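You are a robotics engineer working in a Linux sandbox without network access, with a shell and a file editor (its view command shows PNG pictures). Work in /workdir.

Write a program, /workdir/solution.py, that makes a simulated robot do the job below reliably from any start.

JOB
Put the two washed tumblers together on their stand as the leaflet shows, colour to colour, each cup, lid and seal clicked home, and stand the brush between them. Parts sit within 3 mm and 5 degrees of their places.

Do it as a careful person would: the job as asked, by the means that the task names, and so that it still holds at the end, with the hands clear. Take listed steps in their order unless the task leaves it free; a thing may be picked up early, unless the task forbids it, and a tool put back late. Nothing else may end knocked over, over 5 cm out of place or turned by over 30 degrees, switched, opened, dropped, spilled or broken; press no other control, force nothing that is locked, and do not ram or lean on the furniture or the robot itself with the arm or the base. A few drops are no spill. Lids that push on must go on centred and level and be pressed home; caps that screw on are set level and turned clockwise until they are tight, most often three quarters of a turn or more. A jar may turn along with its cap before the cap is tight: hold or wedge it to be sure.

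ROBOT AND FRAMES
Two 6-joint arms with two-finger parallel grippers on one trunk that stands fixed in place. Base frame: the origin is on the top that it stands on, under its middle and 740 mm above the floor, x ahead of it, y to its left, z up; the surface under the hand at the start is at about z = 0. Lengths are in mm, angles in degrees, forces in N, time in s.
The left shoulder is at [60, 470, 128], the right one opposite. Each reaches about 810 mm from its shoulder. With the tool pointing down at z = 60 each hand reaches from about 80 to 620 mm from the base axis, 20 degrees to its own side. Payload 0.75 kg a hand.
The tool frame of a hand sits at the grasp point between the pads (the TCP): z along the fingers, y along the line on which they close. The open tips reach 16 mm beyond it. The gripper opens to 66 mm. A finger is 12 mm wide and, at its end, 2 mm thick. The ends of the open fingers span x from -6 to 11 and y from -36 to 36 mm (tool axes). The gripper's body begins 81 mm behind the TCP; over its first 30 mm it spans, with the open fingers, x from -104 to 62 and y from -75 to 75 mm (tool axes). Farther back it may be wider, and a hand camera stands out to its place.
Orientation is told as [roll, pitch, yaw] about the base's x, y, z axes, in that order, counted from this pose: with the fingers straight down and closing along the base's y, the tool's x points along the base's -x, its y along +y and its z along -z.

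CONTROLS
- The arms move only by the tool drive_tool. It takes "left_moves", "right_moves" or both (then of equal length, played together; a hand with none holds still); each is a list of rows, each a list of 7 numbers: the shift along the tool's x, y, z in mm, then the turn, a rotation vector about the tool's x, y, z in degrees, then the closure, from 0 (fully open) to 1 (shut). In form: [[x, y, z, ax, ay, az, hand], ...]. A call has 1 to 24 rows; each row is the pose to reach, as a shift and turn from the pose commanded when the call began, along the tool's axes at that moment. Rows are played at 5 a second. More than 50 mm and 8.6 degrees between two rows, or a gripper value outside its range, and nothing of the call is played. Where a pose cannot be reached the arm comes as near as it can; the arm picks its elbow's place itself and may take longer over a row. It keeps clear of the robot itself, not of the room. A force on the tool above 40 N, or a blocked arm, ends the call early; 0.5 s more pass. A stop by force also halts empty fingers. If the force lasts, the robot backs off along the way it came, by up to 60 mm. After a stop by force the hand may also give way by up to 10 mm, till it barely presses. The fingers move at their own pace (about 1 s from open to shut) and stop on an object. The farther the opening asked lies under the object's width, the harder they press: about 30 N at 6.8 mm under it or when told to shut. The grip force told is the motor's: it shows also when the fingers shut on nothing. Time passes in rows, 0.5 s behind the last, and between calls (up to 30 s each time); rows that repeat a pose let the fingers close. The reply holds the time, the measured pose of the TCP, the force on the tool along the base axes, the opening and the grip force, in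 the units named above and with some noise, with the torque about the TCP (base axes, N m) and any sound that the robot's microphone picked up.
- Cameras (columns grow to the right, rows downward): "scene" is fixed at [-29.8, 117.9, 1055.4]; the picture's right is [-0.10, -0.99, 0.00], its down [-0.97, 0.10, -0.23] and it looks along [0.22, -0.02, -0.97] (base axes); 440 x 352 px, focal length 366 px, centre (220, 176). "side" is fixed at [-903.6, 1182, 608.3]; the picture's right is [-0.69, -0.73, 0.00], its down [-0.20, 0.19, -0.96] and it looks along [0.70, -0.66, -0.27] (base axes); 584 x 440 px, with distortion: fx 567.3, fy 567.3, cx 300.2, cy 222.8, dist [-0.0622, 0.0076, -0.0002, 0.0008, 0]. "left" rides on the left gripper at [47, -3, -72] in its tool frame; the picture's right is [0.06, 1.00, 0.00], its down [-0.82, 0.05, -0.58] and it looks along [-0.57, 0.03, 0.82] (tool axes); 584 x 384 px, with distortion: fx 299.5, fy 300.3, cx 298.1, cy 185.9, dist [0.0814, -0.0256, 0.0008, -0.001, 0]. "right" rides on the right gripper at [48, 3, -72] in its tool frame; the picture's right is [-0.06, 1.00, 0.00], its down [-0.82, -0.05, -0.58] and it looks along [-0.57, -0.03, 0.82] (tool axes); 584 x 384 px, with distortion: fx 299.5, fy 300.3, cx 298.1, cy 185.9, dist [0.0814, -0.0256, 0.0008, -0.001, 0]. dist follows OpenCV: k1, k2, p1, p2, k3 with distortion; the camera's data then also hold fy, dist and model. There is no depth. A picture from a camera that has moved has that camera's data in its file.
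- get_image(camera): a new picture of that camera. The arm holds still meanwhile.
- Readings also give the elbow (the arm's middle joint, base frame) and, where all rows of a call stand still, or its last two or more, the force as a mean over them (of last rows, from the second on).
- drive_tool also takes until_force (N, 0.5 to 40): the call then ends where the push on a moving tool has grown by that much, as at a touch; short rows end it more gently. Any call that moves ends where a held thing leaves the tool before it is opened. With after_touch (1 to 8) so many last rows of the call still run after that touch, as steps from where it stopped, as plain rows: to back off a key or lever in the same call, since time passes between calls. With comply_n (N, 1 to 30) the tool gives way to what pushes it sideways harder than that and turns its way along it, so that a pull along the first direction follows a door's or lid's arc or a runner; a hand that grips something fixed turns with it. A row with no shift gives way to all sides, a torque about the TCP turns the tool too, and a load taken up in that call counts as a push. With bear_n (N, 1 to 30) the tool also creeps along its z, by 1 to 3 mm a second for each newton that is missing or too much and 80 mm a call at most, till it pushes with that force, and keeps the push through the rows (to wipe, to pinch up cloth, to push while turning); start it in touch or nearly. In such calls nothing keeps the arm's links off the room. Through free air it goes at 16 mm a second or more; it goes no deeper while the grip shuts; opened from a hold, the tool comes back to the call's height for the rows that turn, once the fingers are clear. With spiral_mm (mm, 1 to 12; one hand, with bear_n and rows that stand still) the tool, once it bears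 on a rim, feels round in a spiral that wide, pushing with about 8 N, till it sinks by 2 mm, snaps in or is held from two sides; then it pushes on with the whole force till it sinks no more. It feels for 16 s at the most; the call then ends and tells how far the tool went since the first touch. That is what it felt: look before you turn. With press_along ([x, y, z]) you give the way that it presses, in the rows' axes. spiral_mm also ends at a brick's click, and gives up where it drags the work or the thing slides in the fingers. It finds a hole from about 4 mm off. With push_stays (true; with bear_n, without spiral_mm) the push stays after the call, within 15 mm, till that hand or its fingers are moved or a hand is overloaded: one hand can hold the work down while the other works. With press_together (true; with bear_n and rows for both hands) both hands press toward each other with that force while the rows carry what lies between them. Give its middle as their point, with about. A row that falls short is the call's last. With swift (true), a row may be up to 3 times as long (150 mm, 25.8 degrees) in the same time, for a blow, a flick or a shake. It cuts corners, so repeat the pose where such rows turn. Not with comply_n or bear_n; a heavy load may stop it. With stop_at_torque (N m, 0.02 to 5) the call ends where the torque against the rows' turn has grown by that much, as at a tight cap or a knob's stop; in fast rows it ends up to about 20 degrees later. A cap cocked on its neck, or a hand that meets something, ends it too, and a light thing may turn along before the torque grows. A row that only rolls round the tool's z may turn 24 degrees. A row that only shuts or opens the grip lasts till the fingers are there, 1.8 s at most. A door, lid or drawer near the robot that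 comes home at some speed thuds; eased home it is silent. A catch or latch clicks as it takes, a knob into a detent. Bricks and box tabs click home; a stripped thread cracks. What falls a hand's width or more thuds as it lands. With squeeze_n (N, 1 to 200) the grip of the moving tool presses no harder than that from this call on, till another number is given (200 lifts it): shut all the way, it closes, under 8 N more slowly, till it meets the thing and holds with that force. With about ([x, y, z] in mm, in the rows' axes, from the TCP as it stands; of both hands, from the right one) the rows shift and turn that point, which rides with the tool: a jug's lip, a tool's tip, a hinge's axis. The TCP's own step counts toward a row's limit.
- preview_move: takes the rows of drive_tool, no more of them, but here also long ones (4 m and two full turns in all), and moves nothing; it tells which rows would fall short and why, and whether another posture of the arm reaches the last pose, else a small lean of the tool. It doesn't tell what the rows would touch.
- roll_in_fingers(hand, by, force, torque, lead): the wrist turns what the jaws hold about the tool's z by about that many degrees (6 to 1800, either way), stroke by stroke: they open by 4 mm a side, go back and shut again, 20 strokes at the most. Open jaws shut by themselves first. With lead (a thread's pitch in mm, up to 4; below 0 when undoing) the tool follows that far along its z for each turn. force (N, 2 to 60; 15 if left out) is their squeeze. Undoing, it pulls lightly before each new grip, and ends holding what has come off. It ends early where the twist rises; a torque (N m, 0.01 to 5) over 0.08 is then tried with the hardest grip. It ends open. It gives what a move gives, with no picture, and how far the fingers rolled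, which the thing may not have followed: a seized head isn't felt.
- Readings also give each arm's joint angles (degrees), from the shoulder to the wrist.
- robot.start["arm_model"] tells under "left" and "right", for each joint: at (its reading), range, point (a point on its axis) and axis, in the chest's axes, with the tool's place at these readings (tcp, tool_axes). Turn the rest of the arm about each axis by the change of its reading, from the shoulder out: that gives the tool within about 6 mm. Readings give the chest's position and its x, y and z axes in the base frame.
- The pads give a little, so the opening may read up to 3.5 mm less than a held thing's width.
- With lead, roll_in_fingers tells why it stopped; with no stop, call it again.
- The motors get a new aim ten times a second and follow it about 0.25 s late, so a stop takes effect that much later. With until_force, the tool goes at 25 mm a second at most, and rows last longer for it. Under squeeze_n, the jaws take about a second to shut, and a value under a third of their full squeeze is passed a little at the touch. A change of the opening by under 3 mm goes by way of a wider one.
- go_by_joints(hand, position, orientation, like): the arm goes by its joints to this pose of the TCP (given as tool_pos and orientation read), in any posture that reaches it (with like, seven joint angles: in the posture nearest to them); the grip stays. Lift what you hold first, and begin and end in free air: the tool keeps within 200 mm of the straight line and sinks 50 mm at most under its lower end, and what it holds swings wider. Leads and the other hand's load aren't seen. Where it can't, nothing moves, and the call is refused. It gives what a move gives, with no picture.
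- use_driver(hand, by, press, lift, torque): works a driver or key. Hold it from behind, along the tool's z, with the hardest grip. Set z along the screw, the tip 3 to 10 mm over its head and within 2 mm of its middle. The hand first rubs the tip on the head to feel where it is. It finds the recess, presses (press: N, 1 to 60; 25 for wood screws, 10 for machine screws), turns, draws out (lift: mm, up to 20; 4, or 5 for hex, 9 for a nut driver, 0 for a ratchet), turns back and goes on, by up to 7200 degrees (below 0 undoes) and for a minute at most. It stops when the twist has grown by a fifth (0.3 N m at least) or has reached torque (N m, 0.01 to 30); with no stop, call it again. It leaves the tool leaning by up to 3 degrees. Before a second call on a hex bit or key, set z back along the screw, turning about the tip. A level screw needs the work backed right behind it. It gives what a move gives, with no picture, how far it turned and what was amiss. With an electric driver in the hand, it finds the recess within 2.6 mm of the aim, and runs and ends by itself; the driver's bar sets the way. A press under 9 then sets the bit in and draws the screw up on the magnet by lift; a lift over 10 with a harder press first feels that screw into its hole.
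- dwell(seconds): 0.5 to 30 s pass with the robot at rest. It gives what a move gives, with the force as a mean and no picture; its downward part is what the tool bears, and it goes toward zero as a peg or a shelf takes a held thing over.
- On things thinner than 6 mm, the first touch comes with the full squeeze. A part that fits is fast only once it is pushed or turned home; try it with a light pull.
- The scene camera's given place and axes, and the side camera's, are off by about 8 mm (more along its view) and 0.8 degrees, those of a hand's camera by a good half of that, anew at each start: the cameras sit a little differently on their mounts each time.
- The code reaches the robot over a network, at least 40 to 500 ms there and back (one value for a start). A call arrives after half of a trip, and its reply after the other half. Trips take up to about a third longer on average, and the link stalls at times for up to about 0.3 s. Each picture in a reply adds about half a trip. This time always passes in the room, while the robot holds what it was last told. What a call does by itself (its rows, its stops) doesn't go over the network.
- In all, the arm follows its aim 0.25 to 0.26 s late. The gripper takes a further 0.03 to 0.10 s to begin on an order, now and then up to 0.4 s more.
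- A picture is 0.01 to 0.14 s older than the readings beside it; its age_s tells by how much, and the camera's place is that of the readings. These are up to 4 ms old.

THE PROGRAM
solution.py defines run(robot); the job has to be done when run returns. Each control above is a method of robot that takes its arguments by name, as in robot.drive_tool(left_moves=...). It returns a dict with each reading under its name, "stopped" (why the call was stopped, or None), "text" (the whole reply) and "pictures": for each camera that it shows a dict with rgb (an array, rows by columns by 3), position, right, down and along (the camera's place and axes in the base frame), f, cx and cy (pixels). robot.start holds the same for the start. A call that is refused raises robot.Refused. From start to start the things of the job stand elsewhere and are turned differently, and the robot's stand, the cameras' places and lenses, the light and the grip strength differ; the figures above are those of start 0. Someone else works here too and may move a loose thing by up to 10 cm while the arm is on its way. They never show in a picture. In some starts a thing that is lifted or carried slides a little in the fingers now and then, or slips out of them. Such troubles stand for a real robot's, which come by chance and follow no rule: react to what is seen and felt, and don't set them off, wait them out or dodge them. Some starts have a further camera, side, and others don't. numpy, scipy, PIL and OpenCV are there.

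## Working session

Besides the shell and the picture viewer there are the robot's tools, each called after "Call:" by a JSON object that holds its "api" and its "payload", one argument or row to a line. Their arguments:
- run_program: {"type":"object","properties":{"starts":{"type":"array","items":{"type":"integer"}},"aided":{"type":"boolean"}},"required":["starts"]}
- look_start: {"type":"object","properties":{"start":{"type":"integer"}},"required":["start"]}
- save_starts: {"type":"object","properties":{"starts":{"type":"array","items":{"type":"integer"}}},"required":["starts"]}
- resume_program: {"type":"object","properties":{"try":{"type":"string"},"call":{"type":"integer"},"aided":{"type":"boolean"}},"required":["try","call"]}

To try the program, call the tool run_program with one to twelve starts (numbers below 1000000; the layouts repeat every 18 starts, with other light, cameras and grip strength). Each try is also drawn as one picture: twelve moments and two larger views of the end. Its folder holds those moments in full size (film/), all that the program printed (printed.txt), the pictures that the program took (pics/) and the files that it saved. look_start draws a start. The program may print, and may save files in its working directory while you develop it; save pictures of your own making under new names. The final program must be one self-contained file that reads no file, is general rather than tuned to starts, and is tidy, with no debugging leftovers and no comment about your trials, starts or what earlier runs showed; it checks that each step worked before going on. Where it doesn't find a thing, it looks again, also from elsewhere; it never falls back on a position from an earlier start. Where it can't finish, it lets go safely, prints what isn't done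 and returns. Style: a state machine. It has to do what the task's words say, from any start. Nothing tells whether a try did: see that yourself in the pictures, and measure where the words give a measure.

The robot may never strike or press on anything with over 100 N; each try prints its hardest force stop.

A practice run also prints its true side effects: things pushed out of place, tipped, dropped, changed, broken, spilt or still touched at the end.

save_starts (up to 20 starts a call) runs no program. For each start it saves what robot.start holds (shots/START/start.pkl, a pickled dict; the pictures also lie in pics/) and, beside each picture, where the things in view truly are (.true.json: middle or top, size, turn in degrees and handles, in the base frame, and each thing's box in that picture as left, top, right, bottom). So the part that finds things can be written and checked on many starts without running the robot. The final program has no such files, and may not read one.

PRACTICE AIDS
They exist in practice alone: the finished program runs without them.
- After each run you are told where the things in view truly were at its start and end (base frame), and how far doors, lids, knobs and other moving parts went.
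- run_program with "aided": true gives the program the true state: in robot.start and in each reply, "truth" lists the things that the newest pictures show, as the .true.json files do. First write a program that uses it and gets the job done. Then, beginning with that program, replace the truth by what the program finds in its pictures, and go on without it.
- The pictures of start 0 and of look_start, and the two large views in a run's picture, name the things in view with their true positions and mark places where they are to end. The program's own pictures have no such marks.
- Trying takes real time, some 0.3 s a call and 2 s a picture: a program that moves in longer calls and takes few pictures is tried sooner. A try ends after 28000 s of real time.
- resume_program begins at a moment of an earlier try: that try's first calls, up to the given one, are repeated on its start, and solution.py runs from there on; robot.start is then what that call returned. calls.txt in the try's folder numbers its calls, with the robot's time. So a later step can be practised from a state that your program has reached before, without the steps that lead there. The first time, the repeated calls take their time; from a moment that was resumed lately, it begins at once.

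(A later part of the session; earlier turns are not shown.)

```bash
cd /workdir; cat src/d_estimate.py
```

```text
# -------------------------------------------------------------- estimation

class Belief:
    """One Kalman filter over the errors of the arms and the poses of all things."""

    def __init__(self):
        self.nodes, self.cov = [], np.zeros((0, 0))

    def add(self, node, sigma):
        first = len(self.cov)
        self.cov = np.pad(self.cov, (0, len(sigma)))
        index = np.arange(first, len(self.cov))
        self.cov[index, index] = np.square(sigma)
        if node not in self.nodes:
            self.nodes.append(node)
        return index

    def update(self, jacobian, fit):
        cross = self.cov @ jacobian.T
        gain = cross @ np.linalg.inv(np.eye(6) + fit.information @ (jacobian @ cross + fit.noise))
        self.cov -= gain @ fit.information @ cross.T
        self.cov = (self.cov + self.cov.T) / 2
        for node in self.nodes:
            node.correct(gain @ fit.evidence)


class Node:
    """A frame whose pose on its parent (the table, if there is none) is being estimated."""

    def __init__(self, belief, parent=None, local=np.eye(4), sigma=(0,) * 6):
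        self.belief, self.parent, self.local = belief, parent, local
        self.index = belief.add(self, sigma)

    def frame(self):
        return self.parent.frame() @ self.local if self.parent else self.local

    def jacobian(self):
        columns = self.parent.jacobian() if self.parent else np.zeros((6, len(self.belief.cov)))
        columns[:, self.index] += adjoint(self.frame())
        return columns

    def correct(self, change):
        self.local = self.local @ step_pose(change[self.index])

    def doubt(self, sigma, about):
        """Covariance of the node's own step, for deviations told in the frame about."""
        spread = adjoint(inverse(self.frame()) @ about) * np.array(sigma)
        return spread @ spread.T

    def loosen(self, cov):
        self.belief.cov[np.ix_(self.index, self.index)] += cov

    def fade(self, share):
        self.belief.cov[self.index] *= share
        self.belief.cov[:, self.index] *= share


class Flange(Node):
    """The true tool frame: the joint readings plus their offsets and flex, and a small wandering rest."""
    WANDER = np.array([.5, .5, .4, .1, .1, .1])

    def __init__(self, belief, side, q):
        super().__init__(belief, sigma=self.WANDER)
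        self.side, self.q, self.error = side, q, np.zeros(12)
        self.error_index = belief.add(self, [1.5, 1.5, 1.5, 2, 2, 2.5, 0, .7, .7, .7, .7, 0])

    def offsets(self, q):
        return self.error[:6] + self.error[6:] * joint_load(self.side, q)

    def frame(self, q=None):
        q = self.q if q is None else q
        return forward(self.side, q + self.offsets(q)) @ self.local

    def readings_for(self, frame):
        q = backward(self.side, frame @ inverse(self.local))
        return None if q is None else q - self.offsets(q)

    def jacobian(self):
        columns = super().jacobian()
        twists = forward(self.side, self.q + self.offsets(self.q), True)[1]
        columns[:, self.error_index] = np.hstack([twists, twists * joint_load(self.side, self.q)])
        return columns

    def correct(self, change):
        super().correct(change)
        self.error = self.error + change[self.error_index]

    def moved_to(self, q):
        share = np.exp(-np.linalg.norm(q - self.q) / 15)
        self.q, self.local = q, step_pose(pose_step(self.local) * share)
        self.fade(share)
        self.loosen(np.diag((1 - share ** 2) * self.WANDER ** 2))
        drifting = self.error_index[:6]
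        self.belief.cov[drifting, drifting] += (1 - share) * .02 ** 2


class Thing(Node):
    """Something in the scene: known once found, missed when not where it was, fast when it cannot shift on its parent."""

    def __init__(self, belief, kind, colour, shape):
        super().__init__(belief)
        self.kind, self.colour, self.shape = kind, colour, shape
        self.name = f'{colour} {kind}'.strip()
        self.known = self.missed = self.fast = False
        self.pivot = pose(shape.middle)

    def put(self, parent, frame, sigma, pivot=None):
        """Starts the estimate afresh. Deviations are told about the pivot, along its axes."""
        self.parent, self.local = parent, inverse(parent.frame()) @ frame if parent else frame
        self.pivot = inverse(frame) @ (pose(apply(frame, self.shape.middle)) if pivot is None else pivot)
        self.known, self.missed, self.fast = True, False, False
        self.fade(0)
        self.loosen(self.spread(sigma))

    def spread(self, sigma):
        return self.doubt(sigma, self.frame() @ self.pivot)

    def lost(self):
        return not self.known or self.missed and self.parent is None

    def middle(self):
        return apply(self.frame(), self.shape.middle)

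    def rests_on(self, other):
        return self.parent is other or isinstance(self.parent, Thing) and self.parent.rests_on(other)


class View:
    """What a camera at some pose can see: hands are masked out, things hide each other."""

    def __init__(self, lens, camera, blocks, things):
        self.lens, self.camera = lens, camera
        self.mask = np.zeros(lens.size[::-1], np.uint8)
        for block in blocks:
            lens.cover(self.mask, apply(inverse(camera), block), 4)
        cv2.rectangle(self.mask, (0, 0), tuple(int(n) - 1 for n in lens.size), 1, 6)
        self.placed = [(thing, thing.frame()) for thing in things]

    def open_to_view(self, thing, frame, points):
        """Which points of the thing are in the picture and unhidden, and which are not hidden by itself."""
        eye = self.camera[:3, 3]
        seen = apply(inverse(self.camera) @ frame, points)
        local_eye = apply(inverse(frame), eye)
        free = ~np.any([piece.hides(points, local_eye) for piece in thing.shape.pieces], 0)
        shown = free & (seen[:, 2] > 20) & (self.lens.lookup(self.mask[None], 0, self.lens.project(seen)) == 0)
        for other, at in self.placed:
            if other is not thing and shown.any():
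                middle = apply(at, other.shape.middle) - eye
                sight = unit(apply(frame, points) - eye)
                near = shown & (np.linalg.norm(np.cross(sight, middle), axis=1) < other.shape.reach)
                if near.any():
                    there, its_eye = apply(inverse(at) @ frame, points[near]), apply(inverse(at), eye)
                    shown[near] = ~np.any([piece.hides(there, its_eye) for piece in other.shape.pieces], 0)
        return shown, free

    def edges(self, thing, frame):
        """The thing's edge points that show, their tangents and outward directions, and their share of its outline."""
        points, tangents, outward = thing.shape.edges(apply(inverse(frame), self.camera[:3, 3]))
        shown, free = self.open_to_view(thing, frame, points + .4 * outward)
        return points[shown], tangents[shown], outward[shown], shown.sum() / max(free.sum(), 1)

    def patches(self, thing, frame):
        points, paints, areas = thing.shape.patches(apply(inverse(frame), self.camera[:3, 3]))
        shown = self.open_to_view(thing, frame, points)[0] if len(points) else []
        return points[shown], paints[shown], areas[shown]


class Fit:
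    """Fits a thing's edges to a picture, from a guess with a covariance, and scores the result."""

    def __init__(self, picture, view, thing, frame, cov):
        self.picture, self.view, self.thing, self.frame = picture, view, thing, frame
        self.step, self.information, self.evidence = np.zeros(6), np.zeros((6, 6)), np.zeros(6)
        self.relative = inverse(view.camera) @ frame
        self.scale = picture.lens.focal[0] / max(apply(self.relative, thing.shape.middle)[2], 50)
        error = adjoint(pose(thing.shape.middle)) * np.repeat([.15 + .35 / self.scale, .15], 3)
        self.noise = error @ error.T            # what a picture is off by, however well it is fitted
        self.cov = cov + self.noise
        self.edge = self.paint = self.score = 0.
        self.sample()

    def result(self):
        return self.frame @ step_pose(self.step)

    def sample(self):
        self.points, self.tangents, self.outward, self.shown = self.view.edges(self.thing, self.result())
        self.usable = len(self.points) >= 12

    def pixels(self, points):
        return self.picture.lens.project(apply(self.relative @ step_pose(self.step), points))

    def outline(self):
        pixels = self.pixels(self.points)
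        return pixels, unit(self.pixels(self.points + .5 * self.tangents) - pixels)[:, ::-1] * [1, -1]

    def jacobian(self, points, directions):
        """How far the points move along picture directions, per step of the thing."""
        relative = self.relative @ step_pose(self.step)
        seen = apply(relative, points)
        pull = np.c_[directions, -(directions * seen[:, :2]).sum(1) / seen[:, 2]]
        pull = (pull * self.picture.lens.focal[0] / seen[:, 2:]) @ relative[:3, :3]
        return np.c_[pull, np.radians(np.cross(points, pull))]

    def search(self, effort=1.):
        """Tries poses drawn from the covariance, ever closer round the best; returns that one's merit."""
        picture, lookup = self.picture, self.picture.lens.lookup
        few = slice(None, None, len(self.points) // 60 + 1)
        pixels, normals = (x[few] for x in self.outline())
        layers = np.round(np.arctan2(normals[:, 1], normals[:, 0]) / np.pi * picture.DIRECTIONS).astype(int)
        patches, paints, areas = self.view.patches(self.thing, self.result())
        some = slice(None, None, len(patches) // 30 + 1)
        points = np.vstack([self.points[few], patches[some]])
        values, vectors = np.linalg.eigh(self.cov)
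        root = vectors * np.sqrt(np.maximum(values, 0))
        motion = self.jacobian(np.repeat(points, 2, 0), np.tile(np.eye(2), (len(points), 1))) @ root
        _, sizes, modes = np.linalg.svd(motion / np.sqrt(len(points)), full_matrices=False)
        if sizes[0] < 1.2:
            return 1.
        motion, start = (motion @ modes.T).T.astype(np.float32), self.pixels(points).astype(np.float32)
        count = int(np.clip(effort * 20 * np.prod(1 + sizes / 2.5), 150, 6000 * effort))
        random, best = np.random.default_rng(0), np.zeros((1, 6))
        for level, spread in ((1, 1.4), (1, np.minimum(3.5 / sizes, .7)), (0, np.minimum(2 / sizes, .5)),
                              (0, np.minimum(1 / sizes, .3))):
            tries = np.vstack([best, best[np.arange(count) % len(best)] + random.normal(size=(count, 6)) * spread])
            moved = start + (tries.astype(np.float32) @ motion).reshape(len(tries), -1, 2)
            merit = lookup(picture.edges[level], layers % picture.DIRECTIONS, moved[:, :len(pixels)]).mean(1)
            if len(patches):
                share = lookup(picture.paints, paints[some], moved[:, len(pixels):]) @ areas[some] / areas[some].sum()
                merit = merit * (.1 + share)
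            merit = merit * np.exp(-.015 * (tries ** 2).sum(1))
            best, count = tries[np.argsort(-merit)[:count // 60 + 2]], max(count // 2, 150)
        self.step = self.step + root @ modes.T @ best[0]
        self.sample()
        return merit.max()

    def refine(self):
        for reach in (7, 5, 4, 3, 2, 2, 1.5):
            if reach in (4, 1.5):
                self.sample()
            if not self.usable:
                return self
            pixels, normals = self.outline()
            offsets, found = self.picture.nearest_edges(pixels, normals, reach)
            jacobian = self.jacobian(self.points, normals)
            blur = np.hypot(.2, .12 * self.scale)
            weights = found / (1 + (offsets / (blur + .15 * reach)) ** 2) ** 2 / blur ** 2 * 20 / (len(pixels) + 20)
            # Light and blur make a thing look thicker or thinner, so its girth tells little of its distance.
            along = np.clip(self.points[:, 2:] / self.thing.shape.height, 0, 1)
            girth = np.sign(((self.pixels(self.points + .3 * self.outward) - pixels) * normals).sum(1, keepdims=True))
            girth = girth * np.c_[along, 1 - along] * blur * self.thing.shape.girth_doubt
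            weighted = girth.T * weights
            weighted = jacobian.T * weights - jacobian.T @ weighted.T @ np.linalg.solve(np.eye(2) + weighted @ girth, weighted)
            self.information, self.evidence = weighted @ jacobian, weighted @ (offsets + jacobian @ self.step)
            self.step = self.cov @ np.linalg.solve(np.eye(6) + self.information @ self.cov, self.evidence)
        self.edge = np.mean(found & (np.abs(offsets) < .55 + 1.2 * blur))
        points, paints, areas = self.view.patches(self.thing, self.result())
        self.paint = 1.
        if len(points) > 3:
            self.paint = self.picture.lens.lookup(self.picture.paints, paints, self.pixels(points)) @ areas / areas.sum()
        astray = self.thing.parent is None and min(self.ends(), default=1) < .2
        self.score = 0. if astray else self.edge * min(1., self.paint / .75)
        return self

    def ends(self):
        """For each end of a rod that shows, how clearly the paint stops there."""
        eye = inverse(self.relative @ step_pose(self.step))[:3, 3]
        for paint, height, way in self.thing.shape.ends:
            points = np.outer(height + way * np.array([-13, -10, -7, 6, 9, 12]), UP)
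            if self.view.open_to_view(self.thing, self.result(), points + 9 * unit(eye - points))[0].all():
                share = self.picture.lens.lookup(self.picture.paints, PAINTS.index(paint), self.pixels(points))
                yield share[:3].mean() - share[3:].mean()

    def solve(self):
        """The fit from the best of a search; or from the guess itself, if a strong edge near by misled the search."""
        direct = copy.copy(self)
        if self.usable:
            self.search()
        return self if self.refine().score > .7 else max(self, direct.refine(), key=lambda fit: fit.score)
```

```bash
cd /workdir; cat src/f_scene.py
```

```text
# ------------------------------------------------------------------- scene

RODS = ('straw', 'brush')
ROD_HEIGHT = 15.                    # about how high a rod lies, on its rest or beside it
FOUND, KEPT = .62, .5               # scores that a new and a tracked thing must reach


def clusters(points, radius, most):
    """Middles of the densest groups of table points."""
    middles = []
    while len(points) > 5 and len(middles) < most:
        near = np.linalg.norm(points[:, None] - points, axis=2) < radius
        group = near[near.sum(1).argmax()]
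        middles.append(points[group].mean(0))
        points = points[np.linalg.norm(points - middles[-1], axis=1) > radius]
    return middles


def streaks(points, most):
    """Both ends of the longest thin streaks among table points."""
    found = []
    while len(points) > 15 and len(found) < most:
        angles = np.radians(np.arange(0, 180, 2))
        across = points[:, :2] @ [-np.sin(angles), np.cos(angles)]
        gap = np.abs(across[::len(points) // 40 + 1, None] - across)
        near = (gap < 5) & (np.linalg.norm(points[::len(points) // 40 + 1, None] - points, axis=2) < 180)[..., None]
        merit = near.sum(1) - ((gap > 8) & (gap < 16)).sum(1)
        seed, angle = np.unravel_index(merit.argmax(), merit.shape)
        streak, points = points[near[seed, :, angle]], points[~near[seed, :, angle]]
        direction = np.linalg.svd(streak - streak.mean(0), full_matrices=False)[2][0]
        ends = np.percentile((streak - streak.mean(0)) @ direction, [1, 99])
        if np.ptp(ends) > 45:
            found.append(streak.mean(0) + ends[:, None] * direction)
    return found


class Leaflet:
    """The leaflet stands facing the robot like a tent; it is lighter than what lies before and beside it."""
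    BACK, HALF, HEIGHT = 96., 210., 265.
    PLACES = np.mgrid[280:680:6, -280:281:12, :1].reshape(3, -1).T
    YAWS = range(-12, 13, 3)

    def __init__(self):
        self.merit, self.frame = np.zeros((len(self.YAWS), len(self.PLACES))), None

    def weigh(self, picture, view):
        foot = [[(4, y, 12), (-12, y, 0)] for y in range(-195, 196, 30)]
        sides = [[(z * self.BACK / self.HEIGHT, side * (self.HALF - inset), z) for inset in (10, -14)]
                 for side in (1, -1) for z in (25, 60, 95)]
        maps = np.array([np.log(cv2.GaussianBlur(picture.light, (0, 0), 1)), view.mask == 0])
        for merit, yaw in zip(self.merit, self.YAWS):
            pairs = np.array(foot + sides) @ turn(2, yaw).T + self.PLACES[:, None, None]
            pixels = picture.lens.project(apply(inverse(view.camera), pairs))
            light, shown = (picture.lens.lookup(maps, layer, pixels) for layer in (0, 1))
            merit += (np.clip(light[..., 0] - light[..., 1] - .1, -.3, .3) * shown.min(2)).sum(1)
        if self.merit.max() > 1.5:
            yaw, place = np.nonzero(self.merit > .95 * self.merit.max())
            self.frame = pose(self.PLACES[place].mean(0), turn(2, np.array(self.YAWS)[yaw].mean()))

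    def face(self):
        corners = np.array([(-12, self.HALF + 12, 0), (self.BACK, self.HALF + 12, self.HEIGHT)])
        return apply(self.frame, np.vstack([corners, corners * [1, -1, 1]]))

    def distance(self, points):
        x, y, z = apply(inverse(self.frame), points).T
        before = (z * self.BACK - x * self.HEIGHT) / np.hypot(self.BACK, self.HEIGHT)
        return np.max([before - 5, np.abs(y) - self.HALF - 12, z - self.HEIGHT], 0)


class Scene:
    """Finds the things in the hands' pictures and keeps track of them."""

    def __init__(self, link):
        self.link, self.belief = link, Belief()
        self.arms = link.arms = {side: Arm(link, side, self.belief) for side in SHOULDER}
        self.stand = Thing(self.belief, 'stand', '', stand_shape())
        self.leaflet = Leaflet()
        self.parts = {(kind, colour): Thing(self.belief, kind, colour, part_shape(kind, colour))
                      for kind in ('boot', 'cup', 'lid', 'seal', 'straw', 'brush')
                      for colour in (('',) if kind == 'brush' else COLOURS)}
        self.things = [self.stand, *self.parts.values()]

    def present(self):
        return [thing for thing in self.things if not thing.lost()]

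    def other(self, arm):
        return self.arms['left' if arm.side == 'right' else 'right']

    def view(self, arm, frame=None, other_frame=None):
        frame = arm.frame(arm.flange.q) if frame is None else frame
        other = self.other(arm)
        blocks = arm.blocks(frame)[:4] + other.blocks(other.frame() if other_frame is None else other_frame)
        return View(arm.lens, arm.camera_at(frame), blocks, self.present())

    def look(self, arm, data=None, surveying=False):
        """Takes a picture and updates all from it. Returns the fits of the things that it confirms."""
        data = data or self.link.call('get_image', camera=arm.side)['pictures'][arm.side]
        picture = Picture(data)
        arm.flange.moved_to(arm.sharpened(camera_pose(data) @ inverse(arm.mount)))
        self.other(arm).flange.moved_to(self.other(arm).q)
        if arm.width > arm.OPEN - .3:
            self.calibrate(arm, picture)
        eye = arm.camera.frame()[:3, 3]
        fits = {}
        for thing in sorted((t for t in self.things if t.known),
                            key=lambda t: (t is not self.stand, np.linalg.norm(t.middle() - eye))):
            fits[thing] = self.track(arm, picture, thing)
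        fits.update(self.discover(arm, picture, [self.stand]))
        if surveying:
            self.leaflet.weigh(picture, self.view(arm))
        fits.update(self.discover(arm, picture, self.parts.values()))
        return {thing: fit for thing, fit in fits.items() if fit}

    def fit(self, arm, picture, view, thing, frame, extra=0.):
        jacobian = adjoint(inverse(frame)) @ (thing.jacobian() - arm.camera.jacobian())
        return Fit(picture, view, thing, frame, jacobian @ self.belief.cov @ jacobian.T + extra), jacobian

    def calibrate(self, arm, picture):
        """The open fingers tell where the camera sits on the hand."""
        view = View(arm.lens, arm.camera.frame(), [], [])
        fit, jacobian = self.fit(arm, picture, view, arm.fingers, arm.fingers.frame())
        fit = fit.solve()
        if fit.score > KEPT:
            self.belief.update(jacobian, fit)

    def track(self, arm, picture, thing):
        view = self.view(arm)
        fit, jacobian = self.fit(arm, picture, view, thing, thing.frame())
        size = fit.scale * min(thing.shape.radius, 30)
        if not fit.usable or fit.shown < .2 or size < 2.2:
            return None
        fit = fit.solve()
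        if fit.score < .7 and not thing.fast:
            shaken = thing.spread(self.freedom(thing))
            second = self.fit(arm, picture, view, thing, thing.frame(), shaken)[0].solve()
            if second.score > max(fit.score + .15, FOUND) and second.shown > .35:
                if np.linalg.norm(second.pixels(second.points) - fit.pixels(second.points), axis=1).mean() > 1.8:
                    thing.loosen(shaken)
                fit = second
        if fit.score > KEPT:
            self.belief.update(jacobian, fit)
            thing.missed = False
            return fit
        if fit.shown > .5 and fit.scale > .75 and (fit.score < .3 or fit.paint < .4):
            thing.missed = True
        return None

    @staticmethod
    def room_to_be(thing, shift, twist):
        """Deviations of a thing on the table. A rod may lie on its rest, beside it or half on it."""
        return np.array([shift, shift, 6, 2, 2, twist] if thing.kind in RODS else [shift, shift, .3, .1, .1, twist])

    def lose(self, thing, frame):
        """The thing is gone from where it was last; it is to be sought on the table below."""
        thing.put(None, self.resting(thing, apply(frame, thing.shape.middle), 0, RESTS[thing.kind][0]),
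                  self.room_to_be(thing, 10, 5))
        thing.missed = True

    def freedom(self, thing):
        """How far a thing may have shifted unnoticed."""
        if thing.parent is None:
            return self.room_to_be(thing, 8, 5)
        return (4, 1, 4, 3, 8, 3) if thing.parent.kind == 'fingers' else (4, 4, 1.5, 2, 2, 0)

    def discover(self, arm, picture, things):
        """Searches the picture for those of the things whose place is not known."""
        wanted = [thing for thing in things if thing.lost()]
        if not wanted:
            return {}
        view = self.view(arm)
        explained = view.mask.copy()
        for thing, frame in view.placed:
            for piece in thing.shape.pieces:
                arm.lens.cover(explained, apply(inverse(view.camera) @ frame, piece.hull), 3)
        if self.leaflet.frame is not None:
            arm.lens.cover(explained, apply(inverse(view.camera), self.leaflet.face()), 3)
        candidates = []
        for thing in wanted:
            fits = []
            for frame in self.guesses(picture, view, thing, explained):
                fit = self.guess(arm, picture, view, thing, frame, 1.)
                if fit.usable and fit.shown > .3:
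                    fits.append((fit.search(.3), fit))
            for _, fit in sorted(fits, key=lambda x: -x[0])[:3]:
                candidates.append(max(fit.refine(), self.guess(arm, picture, view, thing, fit.result(), .3).solve(),
                                      key=lambda f: f.score))
        found = {}
        for fit in sorted(candidates, key=lambda f: -f.score):
            thing, frame = fit.thing, fit.result()
            if thing not in found and self.convincing(fit) and self.room_for(thing, frame):
                thing.put(None, self.levelled(thing, frame, view.camera[:3, 3]), self.room_to_be(thing, 25, 8))
                found[thing] = self.track(arm, picture, thing)
                thing.missed = not found[thing]
        return found

    def guess(self, arm, picture, view, thing, frame, freedom):
        """A fit that starts from a rough place on the table."""
        carry = adjoint(inverse(frame))
        camera = carry @ arm.camera.jacobian()
        free = carry @ adjoint(pose(apply(frame, thing.shape.middle))) * self.room_to_be(thing, 12, 6) * freedom
        return Fit(picture, view, thing, frame, camera @ self.belief.cov @ camera.T + free @ free.T)

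    def convincing(self, fit):
        """Enough of a new thing has to show, and of a rod an end, which alone tells where along its line it is."""
        if fit.thing.kind in RODS:
            return fit.score > FOUND and fit.shown > .4 and max(fit.ends(), default=0) > .5
        return fit.score > FOUND and fit.shown > (.4 if fit.thing is self.stand else .6)

    def room_for(self, thing, frame):
        middle = apply(frame, thing.shape.middle)
        return thing is self.stand or all(
            np.linalg.norm((other.middle() - middle)[:2]) > 20 for other in self.present() if other is not thing)

    @staticmethod
    def resting(thing, at, yaw, tilt):
        """The pose of a thing that rests on the table with its middle over a point."""
        rotation = turn(2, yaw) @ turn(1, tilt)
        height = ROD_HEIGHT if thing.kind in RODS else -((thing.shape.hull - thing.shape.middle) @ rotation[2]).min()
        return pose(np.r_[at[:2], thing.shape.middle[2] if tilt == 0 else height] - rotation @ thing.shape.middle, rotation)

    def levelled(self, thing, frame, eye):
        """The resting pose that looks most like this one from the eye."""
        tilt = min(RESTS[thing.kind], key=lambda tilt: abs(tilt - angle_between(frame[:3, 2], UP)))
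        yaw = bearing(frame[:3, 2 if tilt % 180 else 0])
        sight = apply(frame, thing.shape.middle) - eye
        height = apply(self.resting(thing, eye, yaw, tilt), thing.shape.middle)[2]
        return self.resting(thing, eye + sight * (height - eye[2]) / sight[2], yaw, tilt)

    def guesses(self, picture, view, thing, explained):
        def painted(paint, height):
            rows, columns = np.nonzero((picture.paints[PAINTS.index(paint)] > .6) & (explained == 0))
            if len(rows) < 20:
                return np.zeros((0, 3))
            rays = picture.lens.rays(np.c_[columns, rows][::len(rows) // 3000 + 1]) @ view.camera[:3, :3].T
            rays = rays[unit(rays)[:, 2] < -.3]
            points = view.camera[:3, 3] + rays * (height - view.camera[2, 3]) / rays[:, 2:]
            points = points[(np.abs(points[:, :2] - [330, 0]) < [400, 720]).all(1)]
            return points[::len(points) // 600 + 1]

        if thing.kind == 'stand':
            return [pose(at - turn(2, yaw) @ RING_AT[colour] - 8 * UP, turn(2, yaw)) for colour in COLOURS
                    for at in clusters(painted(colour[0], BOARD_TOP + 8), 55, 4) for yaw in range(0, 360, 15)
                    if self.wood_beside(picture, view, at, turn(2, yaw) @ RING_AT[colour])]
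        if thing.kind in RODS:
            paint, beyond = thing.colour[:1] or 'l', thing.shape.pieces[0].height - thing.shape.middle[2]
            return [self.resting(thing, b - unit(b - a) * beyond, bearing(b - a), 90)
                    for ends in streaks(painted(paint, ROD_HEIGHT), 4) for a, b in (ends, ends[::-1])]
        return [self.resting(thing, at, yaw, tilt) for tilt in (RESTS[thing.kind] if thing.known else (0,))
                for at in clusters(painted(thing.colour[0], thing.shape.radius if tilt % 180 else thing.shape.middle[2]),
                                   1.3 * thing.shape.reach, 5)
                for yaw in range(0, 360, 24 if tilt % 180 else 360)]

    @staticmethod
    def wood_beside(picture, view, ring, offset):
        points = ring - (offset * np.array([[0], [.8], [1], [1.2], [2]]) * [1, 1, 0])
        pixels = picture.lens.project(apply(inverse(view.camera), points))
        return picture.lens.lookup(picture.paints, PAINTS.index('w'), pixels).mean() > .5
```

```bash
cd /workdir; cat src/e_arm.py src/g_plan.py
```

```text
# -------------------------------------------------------------------- arms

PAD = np.array([3.4, 0, 11])        # where the fingers bear on a part, in their frame


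class Trouble(Exception):
    """A step did not go as planned."""


class Link:
    """Passes calls on to the robot, hands the readings to the arms and keeps the sounds that were heard."""

    def __init__(self, robot):
        self.robot, self.arms, self.sounds = robot, {}, []

    def call(self, control, **arguments):
        try:
            reply = getattr(self.robot, control)(**arguments)
        except self.robot.Refused as refusal:
            raise Trouble(f'{control} was refused: {refusal}') from refusal
        self.sounds += re.findall('snap|pop', str(reply.get('heard', '')))
        if control != 'get_image':
            stopped = reply['stopped'] or 'out of reach' in reply['text']
            for arm in self.arms.values():
                arm.read(reply)
                arm.aim_known &= not stopped
            if stopped:
                raise Trouble(reply['stopped'] or 'out of reach')
        return reply


class Arm:
    """One arm: its readings, the estimate of its true pose, and its motion."""
    OPEN = 66.
    # reading minus command after a joint has last moved down or up its scale, in degrees
    LAG = np.array([[.2, .5, .9, .25, .35, .2], [-.2, .1, 0., -.25, -.25, -.2]])
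    SLACK = np.array([.06, .1, .06, .04, .04, .1])      # smaller turns are not worth making
    GIVE = np.array([.2, .125, .15, .6, .5, 1.])        # degrees per N m

    def __init__(self, link, side, belief):
        self.link, self.side = link, side
        self.closure, self.held = 0., None
        self.learned = np.zeros((2, 6))
        self.read(link.robot.start)
        self.aim, self.aim_known = self.q - self.lag(self.q).mean(0), False
        data = link.robot.start['pictures'][side]
        self.lens, self.mount = Lens(data), inverse(forward(side, self.q)) @ camera_pose(data)
        self.flange = Flange(belief, side, self.q)
        self.camera = Node(belief, self.flange, self.mount, (3.2, 3.2, 5.5, .5, .5, .5))
        self.fingers = Thing(belief, 'fingers', '', finger_shape(self.OPEN))
        self.fingers.put(self.flange, self.flange.frame(), (.8, .3, .8, .3, .3, .3), self.flange.frame())

    def read(self, reply):
        def told(name):
            return reply[f'{self.side}_{name}']
        rotation = Rotation.from_euler('xyz', told('orientation'), degrees=True).as_matrix() @ FINGERS_DOWN
        self.q = np.delete(told('joint angles'), 2)
        self.q = self.sharpened(pose(told('tool_pos'), rotation))
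        self.width, self.force = told('grip_width'), np.array(told('contact_force'))

    def sharpened(self, tool):
        """The joint readings, made to agree with the more finely told tool pose."""
        near, twists = forward(self.side, self.q, True)
        weight = np.r_[[.4] * 3, np.ones(3), [.2] * 6]
        rows = np.vstack([adjoint(inverse(near)) @ twists, np.eye(6)]) * weight[:, None]
        wanted = np.r_[pose_step(inverse(near) @ tool), np.zeros(6)] * weight
        return self.q + np.linalg.lstsq(rows, wanted, rcond=None)[0]

    def frame(self, q=None):
        """Where the fingers truly are at these readings."""
        return self.flange.frame(self.q if q is None else q) @ self.fingers.local

    def solve(self, frame):
        """The readings at which the fingers truly are at the frame, or None."""
        q = self.flange.readings_for(frame @ inverse(self.fingers.local))
        return q if joint_margin(q) > 0 else None

    def camera_at(self, frame):
        return frame @ inverse(self.fingers.local) @ self.camera.local

    def blocks(self, frame, width=None):
        return [apply(frame, block) for block in hand_blocks(self.width if width is None else width)]

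    def body(self, q, width=OPEN, load=None):
        """Points on the hand, its load and the forearm at readings q, and the berth that each should keep."""
        frame, (points, berth) = self.frame(q), hand_points(round(width))
        load = np.zeros((0, 3)) if load is None else load
        forearm = np.linspace(apply(frame, (0, 0, -200)), elbow_at(self.side, q), 7)
        return (np.vstack([apply(frame, np.vstack([points, load])), forearm]),
                np.r_[berth, np.zeros(len(load)), np.full(len(forearm), 45)])

    def lag(self, q):
        lag = self.LAG + self.learned
        lag[0, 1] += 1.4 * joint_load(self.side, q)[1]
        return lag

    def send(self, aims, **options):
        """Plays joint commands as rows."""
        for first in range(0, len(aims), 24):
            some, base = aims[first:first + 24], inverse(forward(self.side, self.aim))
            rows = [[*pose_step(base @ forward(self.side, aim)).tolist(), self.closure] for aim in some]
            self.link.call('drive_tool', **{self.side + '_moves': rows}, **options)
            self.aim = some[-1]

    def anchor(self):
        """Makes the robot's commanded pose known again, after the start or a stop."""
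        if not self.aim_known:
            self.aim = self.q - self.lag(self.q).mean(0)
            tool = forward(self.side, self.aim)
            angles = Rotation.from_matrix(tool[:3, :3] @ FINGERS_DOWN).as_euler('xyz', degrees=True)
            self.link.call('go_by_joints', hand=self.side, position=tool[:3, 3].tolist(),
                           orientation=angles.tolist(), like=np.insert(self.q, 2, 0).tolist())
            self.aim_known = True

    def rows_along(self, aims, pace, ease):
        """Spaces commands along a chain of joint commands: fast in the middle, slow at the ends."""
        steps = [pose_step(inverse(forward(self.side, a)) @ forward(self.side, b)) for a, b in zip(aims, aims[1:])]
        travelled = np.cumsum([0] + [max(np.linalg.norm(s[:3]), 5.8 * np.linalg.norm(s[3:]), 1e-3) for s in steps])
        marks = [0.]
        while marks[-1] < travelled[-1]:
            marks.append(marks[-1] + min(ease, pace, max(12., .6 * (travelled[-1] - marks[-1]))))
            ease *= 2.2
        marks = travelled[-1] * (1 - np.array(marks[-2::-1]) / marks[-1])
        return list(np.array([np.interp(marks, travelled, joint) for joint in np.transpose(aims)]).T)

    def move(self, *legs, pace=42., ease=8., learn=True):
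        """Goes along chains of joint readings, leading each joint by the lag of the way it turns."""
        self.anchor()
        start, q, aim, rows = self.q, self.q, self.aim, []
        way = np.full(6, -1)
        for leg in legs:
            aims = [aim]
            aim = np.r_[q[0] - self.lag(q)[:, 0].mean(), aim[1:]]
            for goal in leg:
                pieces = int(np.abs(goal - q).max() / 3) + 1
                turning = np.abs(goal - q) > self.SLACK
                way = np.where(turning, goal > q, way)
                for share in np.arange(1, pieces + 1) / pieces:
                    between = q + (goal - q) * share
                    aim = np.where(turning, between - self.lag(between)[way, range(6)], aim)
                    aims.append(aim)
                q = np.where(turning, goal, q)
            rows += self.rows_along(aims, pace, ease)
        self.send(rows)
        for joint in np.flatnonzero((np.abs(self.q - start) > .1) & (way >= 0) & learn):
            self.learned[way[joint], joint] += .6 * np.clip(self.q[joint] - q[joint], -.6, .6)

    def straight(self, goal, start=None):
        """Joint readings along the straight line to the goal, or None if some are out of reach."""
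        start = self.frame() if start is None else start
        step = pose_step(inverse(start) @ goal)
        pieces = int(max(np.linalg.norm(step[:3]), 4 * np.linalg.norm(step[3:])) / 15) + 1
        chain = [self.solve(start @ step_pose(step * i / pieces)) for i in range(1, pieces + 1)]
        return None if any(q is None for q in chain) else chain

    def glide(self, goal, pace=20., ease=3., learn=True):
        chain = self.straight(goal)
        if chain is None:
            raise Trouble(f'the {self.side} hand cannot reach its goal')
        self.move(chain, pace=pace, ease=ease, learn=learn)

    def creep(self, point, target):
        """Brings a point that rides on the fingers to a target near by.

        The big joints stick when they turn back. So the arm only sinks, by the elbow alone where the shoulder
        would have to rise for it, and the wrist does the sideways part.
        """
        off, twists = target - apply(self.frame(), point), self.twists(target)
        sinking = np.array([0, 0, min(off[2], 0), 0, 0, 0])
        step = np.linalg.solve(twists, sinking)
        if step[1] < 0:
            step = np.r_[0, 0, np.linalg.solve(twists[2:, 2:], sinking[2:])]
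        aside = off[:2] - twists[:2] @ step
        if np.hypot(*aside) > .4:
            step[3:5] += np.clip(np.linalg.lstsq(twists[:2, 3:5], aside, rcond=.15)[0], -1, 1)
        self.move([self.q + step], pace=10., ease=4., learn=False)

    def settle(self, goal, point, tolerance):
        """Comes to rest with a point that rides on the fingers over its place in the goal."""
        self.glide(goal)
        for _ in range(4):
            off = apply(goal, point) - apply(self.frame(), point)
            if np.hypot(*off[:2]) > 3.5 or off[2] > 2.5:
                self.glide(raised(goal, 7 * (off[2] > 2.5)))
            elif np.hypot(*off[:2]) > tolerance or off[2] < -1.5:
                self.creep(point, apply(goal, point))
            else:
                break

    def twists(self, point):
        """How a point on the hand moves and turns per degree of each joint."""
        return adjoint(pose(-point)) @ forward(self.side, self.q + self.flange.offsets(self.q), True)[1]

    def push(self, rest, force):
        """Commands the soft joints so far beyond the rest command that the fingers bear down with a force."""
        lever = self.twists(apply(self.frame(), PAD))[2]
        self.send([rest - self.GIVE * np.degrees(force * lever) / 1000])

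    def relax(self):
        """Takes all load off what the fingers touch."""
        self.anchor()
        self.send(self.rows_along([self.aim, self.q - self.lag(self.q).mean(0)], 25., 25.))

    def set_fingers(self, width, squeeze=200.):
        self.anchor()
        self.closure = float(np.clip(1 - width / self.OPEN, 0, 1))
        self.send([self.aim] * 2, squeeze_n=squeeze)


# ---------------------------------------------------------------- planning

@dataclass
class Handling:
    """How a kind of part is taken and where it goes."""
    support: str        # the kind that it goes into
    seat: float         # its height on that support
    entry: float        # how deep it goes in
    tips: float         # height of the fingertips on the part
    width: float        # its width there
    opening: float
    play: float         # how far it may sit off its place
    press: float = 0.   # force that makes it click, if it clicks


HANDLING = {
    'boot': Handling('stand', 0., 12.4, 17., 59., 66., .55),
    'cup': Handling('boot', 4.3, 25.7, 84., 58., 66., .6, 21.),
    'lid': Handling('cup', 96.35, 8.65, 12., 59., 66., .9, 27.),
    'seal': Handling('lid', 14.05, 7.85, 11.5, 27., 46., .6, 18.),
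    'straw': Handling('seal', -106.4, 125.4, 150., 8., 28., 1.),
    'brush': Handling('stand', 0., 45.8, 152., 8., 28., 1.),
}
HOVER = 22.                         # gap over a part or a seat at which the hand looks once more
FIXED = [(0, 0, 45, 1000)] + [(*at[:2], 85, 170) for at in SHOULDER.values()]       # mast and arm bases
WALL = 720.


def grip_frame(part, heading, lean):
    """The fingers' frame in the part's own frame."""
    drop = 4.8 * np.cos(np.radians(lean)) + 5 * abs(np.sin(np.radians(lean)))
    return pose(UP * (HANDLING[part.kind].tips + drop), leaning(heading, lean)) @ pose(-PAD)


def upright(frame):
    return frame[2, 2] > .8


def awkwardness(q):
    return np.inf if q is None else 40 / (joint_margin(q) + 2) + abs(q[3]) / 40 + abs(q[5]) / 60


@dataclass
class Plan:
    cost: float
    arm: Arm
    lean: float
    pick_heading: float
    end_over: bool          # a straw is taken by its other end
    spot: np.ndarray = None     # the part's pose on the table, if it is to be set down there first


class Room:
    """The things as upright cylinders, for keeping a hand and its load clear of them."""

    def __init__(self, scene, without=(), other=None):
        rows = list(FIXED)
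        for thing in scene.things:
            if not thing.known or thing in without or any(thing.rests_on(arm.fingers) for arm in scene.arms.values()):
                continue
            frame, shape = thing.frame(), thing.shape
            if thing.kind == 'stand':
                rows += [(*apply(frame, (x, 0, 0))[:2], 48, BOARD_TOP + 12.4) for x in (-56, 0, 56)]
                rows.append((*apply(frame, TUBE_AT)[:2], 10.2, shape.height))
            elif frame[2, 2] > .98:
                rows.append((*thing.middle()[:2], shape.radius + 2 * (thing.parent is None), frame[2, 3] + shape.height))
            else:
                axis = apply(frame, np.outer(np.linspace(0, shape.height, int(shape.height / 20) + 2), UP))
                rows += [(x, y, max(shape.radius, 15), z + shape.radius) for x, y, z in axis]
        self.cylinders, self.leaflet = np.array(rows, float), scene.leaflet
        self.capsules = [] if other is None else self.arm_capsules(*other)

    @staticmethod
    def arm_capsules(arm, q):
        frame, elbow = arm.frame(q), elbow_at(arm.side, q)
        wrist = apply(frame, (0, 0, -200))
        hand = [((0, 0, -200), (0, 0, -20), 50), ((0, -50, -85), (0, 50, -85), 45), ((40, 0, -90), (-80, 0, -105), 42)]
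        return [(SHOULDER[arm.side], elbow, 55), (elbow, wrist, 55)] + [(*apply(frame, (a, b)), r) for a, b, r in hand]

    def distance(self, points):
        middle = points.mean(0)
        reach = np.linalg.norm(points - middle, axis=1).max() + 50
        x, y, radius, top = self.cylinders[np.hypot(*(self.cylinders[:, :2] - middle[:2]).T) - self.cylinders[:, 2] < reach].T
        beside, above = np.hypot(points[:, :1] - x, points[:, 1:2] - y) - radius, points[:, 2:] - top
        gaps = np.where((beside > 0) & (above > 0), np.hypot(beside, above), np.maximum(beside, above))
        gaps = [gaps.min(1, initial=200), points[:, 2], WALL - points[:, 0]]
        if self.leaflet.frame is not None:
            gaps.append(self.leaflet.distance(points))
        return np.min(gaps + [self.from_arm(points)], 0)

    def from_arm(self, points):
        gaps = np.full(len(points), 200.)
        for a, b, radius in self.capsules:
            along = np.clip((points - a) @ (b - a) / ((b - a) @ (b - a)), 0, 1)
            gaps = np.minimum(gaps, np.linalg.norm(points - a - along[:, None] * (b - a), axis=1) - radius - 15)
        return gaps

    def gaps(self, arm, q, width, load=None):
        """Spare room of the arm at readings q: of the fingertips and load, and of all the rest."""
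        points, berth = arm.body(q, width, load)
        spare = self.distance(points) - berth
        return spare[berth < 2].min(), spare[berth >= 2].min()


class Planner:
    def __init__(self, scene):
        self.scene = scene

    def support(self, part):
        kind = HANDLING[part.kind].support
        return self.scene.stand if kind == 'stand' else self.scene.parts[kind, part.colour]

    def seat(self, part):
        """Where the part belongs."""
        at = {'boot': RING_AT.get(part.colour), 'brush': TUBE_AT}.get(part.kind, UP * HANDLING[part.kind].seat)
        frame = self.support(part).frame()
        if part.kind == 'straw':
            return pose(apply(frame, UP * 10) + at - UP * 10)
        return pose(apply(frame, at))

    def seated(self, part):
        return part.known and part.parent is self.support(part)

    def pick_frame(self, part, heading, lean, end_over):
        """The fingers' frame on the part. The heading of a lying part counts from straight down."""
        frame = self.seat(part) if self.seated(part) else part.frame()
        axis = frame[:3, 2] * (-1 if end_over else 1)
        rotation = turn(2, bearing(axis)) @ turn(1, angle_between(axis, UP)) @ turn(2, -bearing(axis) * upright(frame))
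        hand = pose(apply(frame, part.shape.middle), rotation) @ pose(-part.shape.middle) @ grip_frame(part, heading, lean)
        return raised(hand, max(0, 1.5 - apply(hand, hand_blocks(0)[0][:4])[:, 2].min()))

    @staticmethod
    def cheapest(room, arm, options, rise, width):
        """Of (key, hand frame) options, the handiest that has room there and on the way up: its cost and key."""
        ranked = []
        for key, frame in options:
            low = arm.solve(raised(frame, -3))
            high = None if low is None else arm.solve(raised(frame, rise))
            if high is not None:
                ranked.append(((awkwardness(low) + awkwardness(high)) / 2, key, frame, high))
        best = np.inf, None
        for cost, key, frame, high in sorted(ranked, key=lambda option: option[0]):
            if cost >= best[0]:
                break
            tips, body = room.gaps(arm, arm.solve(frame), width)
            if tips > -1 and body > 0 and min(room.gaps(arm, high, width)) > 3:
                best = min(best, (cost + 30 / (min(body, 25) + 3) - 1, key))
        return best

    def best_pick(self, room, arm, part, lean):
        if upright(part.frame()):
            keys = [(heading, False) for heading in range(-180, 180, 15)]
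        else:
            keys = [(0 if lean > 0 else 180, end_over) for end_over in {False, part.kind == 'straw'}]
        options = [(key, self.pick_frame(part, key[0], lean, key[1])) for key in keys]
        return self.cheapest(room, arm, options, self.pick_rise(part), HANDLING[part.kind].opening)

    def stack(self, part):
        """The part and what sits on it, but for a straw that stands out of it."""
        return [thing for thing in self.scene.things if thing is part or thing.rests_on(part) and thing.kind not in RODS]

    def pick_rise(self, part):
        """How far the hand rises from its grip to be clear of the part."""
        if not upright(part.frame()):
            return HOVER + 8 + part.shape.radius
        top = max(thing.frame()[2, 3] + thing.shape.height for thing in self.stack(part))
        return HOVER + top - part.frame()[2, 3] - HANDLING[part.kind].tips

    def best_place(self, room, arm, part, lean, seat, entry):
        options = [(heading, seat @ grip_frame(part, heading, lean)) for heading in range(-180, 180, 15)]
        return self.cheapest(room, arm, options, entry + HOVER, HANDLING[part.kind].opening)

    @staticmethod
    def leans(part, standing):
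        """The leans to hold a part at, with their costs."""
        if standing and part.kind not in RODS:
            return [(lean, (lean / 18) ** 2) for lean in (-20, -10, 0, 10, 20, 28, 35, 42)]
        return [(lean, (lean < 0) + abs(abs(lean) - 55) / 25) for lean in (-90, -70, -55, -40, 40, 55, 70, 80, 90, 100)]

    def picks(self, room, part):
        """The ways to take the part, as plans that do not yet bring it anywhere."""
        found = [(cost, arm, lean, self.best_pick(room, arm, part, lean)) for arm in self.scene.arms.values()
                 for lean, cost in self.leans(part, upright(part.frame()))]
        return [Plan(cost + pick[0], arm, lean, *pick[1]) for cost, arm, lean, pick in found if pick[1] is not None]

    def regrip(self, part, handy):
        """The best way to take hold of a part in its seat, preferably with the arm that is at hand."""
        plans = self.picks(Room(self.scene, self.stack(part)), part)
        return min(plans, key=lambda plan: plan.cost - 4 * (plan.arm is handy), default=None)

    def plan(self, part):
        """The best way to get the part to its seat: at once, or by way of a spot where it is taken anew."""
        room = Room(self.scene, [part])
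        place = functools.cache(lambda arm, lean: self.best_place(room, arm, part, lean, self.seat(part),
                                                                  HANDLING[part.kind].entry))
        picks = self.picks(room, part)
        plans = [replace(pick, cost=pick.cost + place(pick.arm, pick.lean)[0]) for pick in picks]
        if min((plan.cost for plan in plans), default=np.inf) > 18 and part.kind not in RODS:
            for taker in self.scene.arms.values():
                onward, lean = min((cost + place(taker, lean)[0], lean) for lean, cost in self.leans(part, True))
                givers = [pick for pick in picks if pick.arm is not taker or not upright(part.frame())]
                if np.isfinite(onward) and givers:
                    plans += self.relays(room, part, sorted(givers, key=lambda pick: pick.cost)[:4], taker, lean, onward)
        return min((plan for plan in plans if np.isfinite(plan.cost)), key=lambda plan: plan.cost, default=None)

    def relays(self, room, part, picks, taker, lean, onward):
        """Plans that set the part down on a free spot from which the taker can fetch it."""
        spots = np.mgrid[140:501:20, -560:561:20, :1].reshape(3, -1).T
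        bare = Room(self.scene, [part])
        bare.cylinders[:, 3] = 1000
        free = np.minimum(bare.distance(spots + UP * 200) - part.shape.radius, 30)
        strain = np.max([np.abs(np.linalg.norm(spots - SHOULDER[arm.side], axis=1) - 400) for arm in (picks[0].arm, taker)], 0)
        plans = []
        for spot in [pose(spots[i]) for i in np.argsort(strain - 4 * free) if free[i] > 15][:14]:
            taken = self.best_place(room, taker, part, lean, spot, 15)[0]
            for pick in picks if np.isfinite(taken) and len(plans) < 8 else ():
                given = self.best_place(room, pick.arm, part, pick.lean, spot, 15)[0]
                if np.isfinite(given):
                    plans.append(replace(pick, cost=4 + pick.cost + onward + (given + taken) / 2, spot=spot))
        return plans

    def watch_post(self, arm, target, watched, busy, across):
        """The route to where the arm best sees the (thing, frame) pairs, clear of the other's busy poses.

        A picture tells little of depth, so the sight is to run across the direction in which the place is unsure.
        """
        def sight_cost(eye):
            return np.linalg.norm(eye - target) / 100 + 4 * (unit((eye - target)[:2]) @ unit(across[:2])) ** 2

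        scene, other = self.scene, self.scene.other(arm)
        rooms = [Room(scene, other=(other, q)) for q in (other.q, *busy)]
        ranked = [(sight_cost(arm.camera.frame()[:3, 3]) - .5, arm.q)]
        for swing in (0, -20, 20, -40, 40, -60, 60):
            heading = bearing(target - SHOULDER[arm.side]) + swing
            for distance in (230, 290, 360, 440):
                for slope, aside in ((20, 30), (32, 28), (45, 20), (60, 17)):
                    eye = target - turn(2, heading) @ turn(1, slope) @ [distance, 0, 0]
                    q = arm.solve(pose(eye, leaning(heading, 90 - slope - aside)) @ pose(-arm.camera.local[:3, 3]))
                    if q is not None:
                        ranked.append((sight_cost(eye) + awkwardness(q) / 10 + abs(slope - 32) / 60, q))
        best = np.inf, None
        for cost, q in sorted(ranked, key=lambda option: option[0]):
            if cost >= best[0]:
                break
            if min(min(room.gaps(arm, q, arm.width)) for room in rooms) > 30:
                view = scene.view(arm, arm.frame(q), other.frame(busy[-1]) if busy else None)
                cost += 5 * (1 - np.mean([view.edges(thing, frame)[3] for thing, frame in watched]))
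                legs = None if cost >= best[0] else [] if q is arm.q else self.route(arm, q)
                if legs is not None:
                    best = cost, legs
        return best[1]

    def route(self, arm, goal, thorough=False):
        """Legs of joint readings that take the arm and its load clear of everything to the goal, or None."""
        room = Room(self.scene, other=(self.scene.other(arm), self.scene.other(arm).q))
        load = None
        if arm.held:
            shape = arm.held.shape
            axis = np.outer(np.linspace(0, shape.height, 14), UP)
            load = apply(arm.held.local, np.vstack([shape.hull, axis]))
        loose = [thing.shape.height for thing in self.scene.things if thing.parent is None and thing.kind not in RODS]
        floor = 0 if arm.held else max(loose) + 20

        def spare(q):
            return np.array([min(room.gaps(arm, q, arm.width, load)), arm.frame(q)[2, 3] - 16])

        ends = [(arm.frame(q)[:3, 3], spare(q)) for q in (arm.q, goal)]

        def free(q):
            at = arm.frame(q)[:3, 3]
            near_ends = [had - 4 + np.hypot(*(at - end)[:2]) * np.array([.25, .8]) for end, had in ends]
            return (spare(q) >= np.min([[22, floor]] + near_ends, 0)).all()

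        def exits(q):
            frame = arm.frame(q)
            inward = unit((SHOULDER[arm.side] - frame[:3, 3]) * [1, 1, 0])
            return [arm.solve(pose(UP * up + inward * back) @ frame)
                    for up, back in ((35, 0), (70, 0), (70, 40), (110, 0), (110, 80), (160, 0), (160, 120), (230, 160))]

        stops, random = [arm.q, goal], np.random.default_rng(0)
        detours = [arm.q + (goal - arm.q) * share + random.normal(size=6) * [20, 15, 20, 20, 25, 20] - [0, 10, 0, 0, 0, 0]
                   for share in random.uniform(-.3, 1.3, 60).clip(0, 1)]
        for more in (exits(arm.q) + exits(goal), detours)[:2 if thorough else 1]:
            stops += [q for q in more if joint_margin(q) > 0 and free(q)]
            way = shortest_way(np.array(stops), free)
            if way:
                return [[q] for q in way]
        return None


def shortest_way(stops, free):
    """The joint readings to go by from the first stop to the second, with all between them free, or None."""
    length = np.abs((stops[:, None] - stops) * [8, 8, 6, 3, 3, 2]).max(2)
    cost, checked = length + 60, np.zeros(length.shape, bool)
    while True:
        before, way = dijkstra(cost, indices=0, return_predecessors=True)[1], [1]
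        while way[-1] > 0:
            way.append(before[way[-1]])
        if way[-1] < 0:
            return None
        for a, b in zip(way, way[1:]):
            shares = sorted(np.linspace(0, 1, int(length[a, b] / 18) + 3)[1:-1], key=lambda share: abs(share - .5))
            if not checked[a, b] and not all(free(stops[a] + (stops[b] - stops[a]) * share) for share in shares):
                cost[a, b] = cost[b, a] = 0
                break
            checked[a, b] = checked[b, a] = True
        else:
            return list(stops[way[-2::-1]])
```

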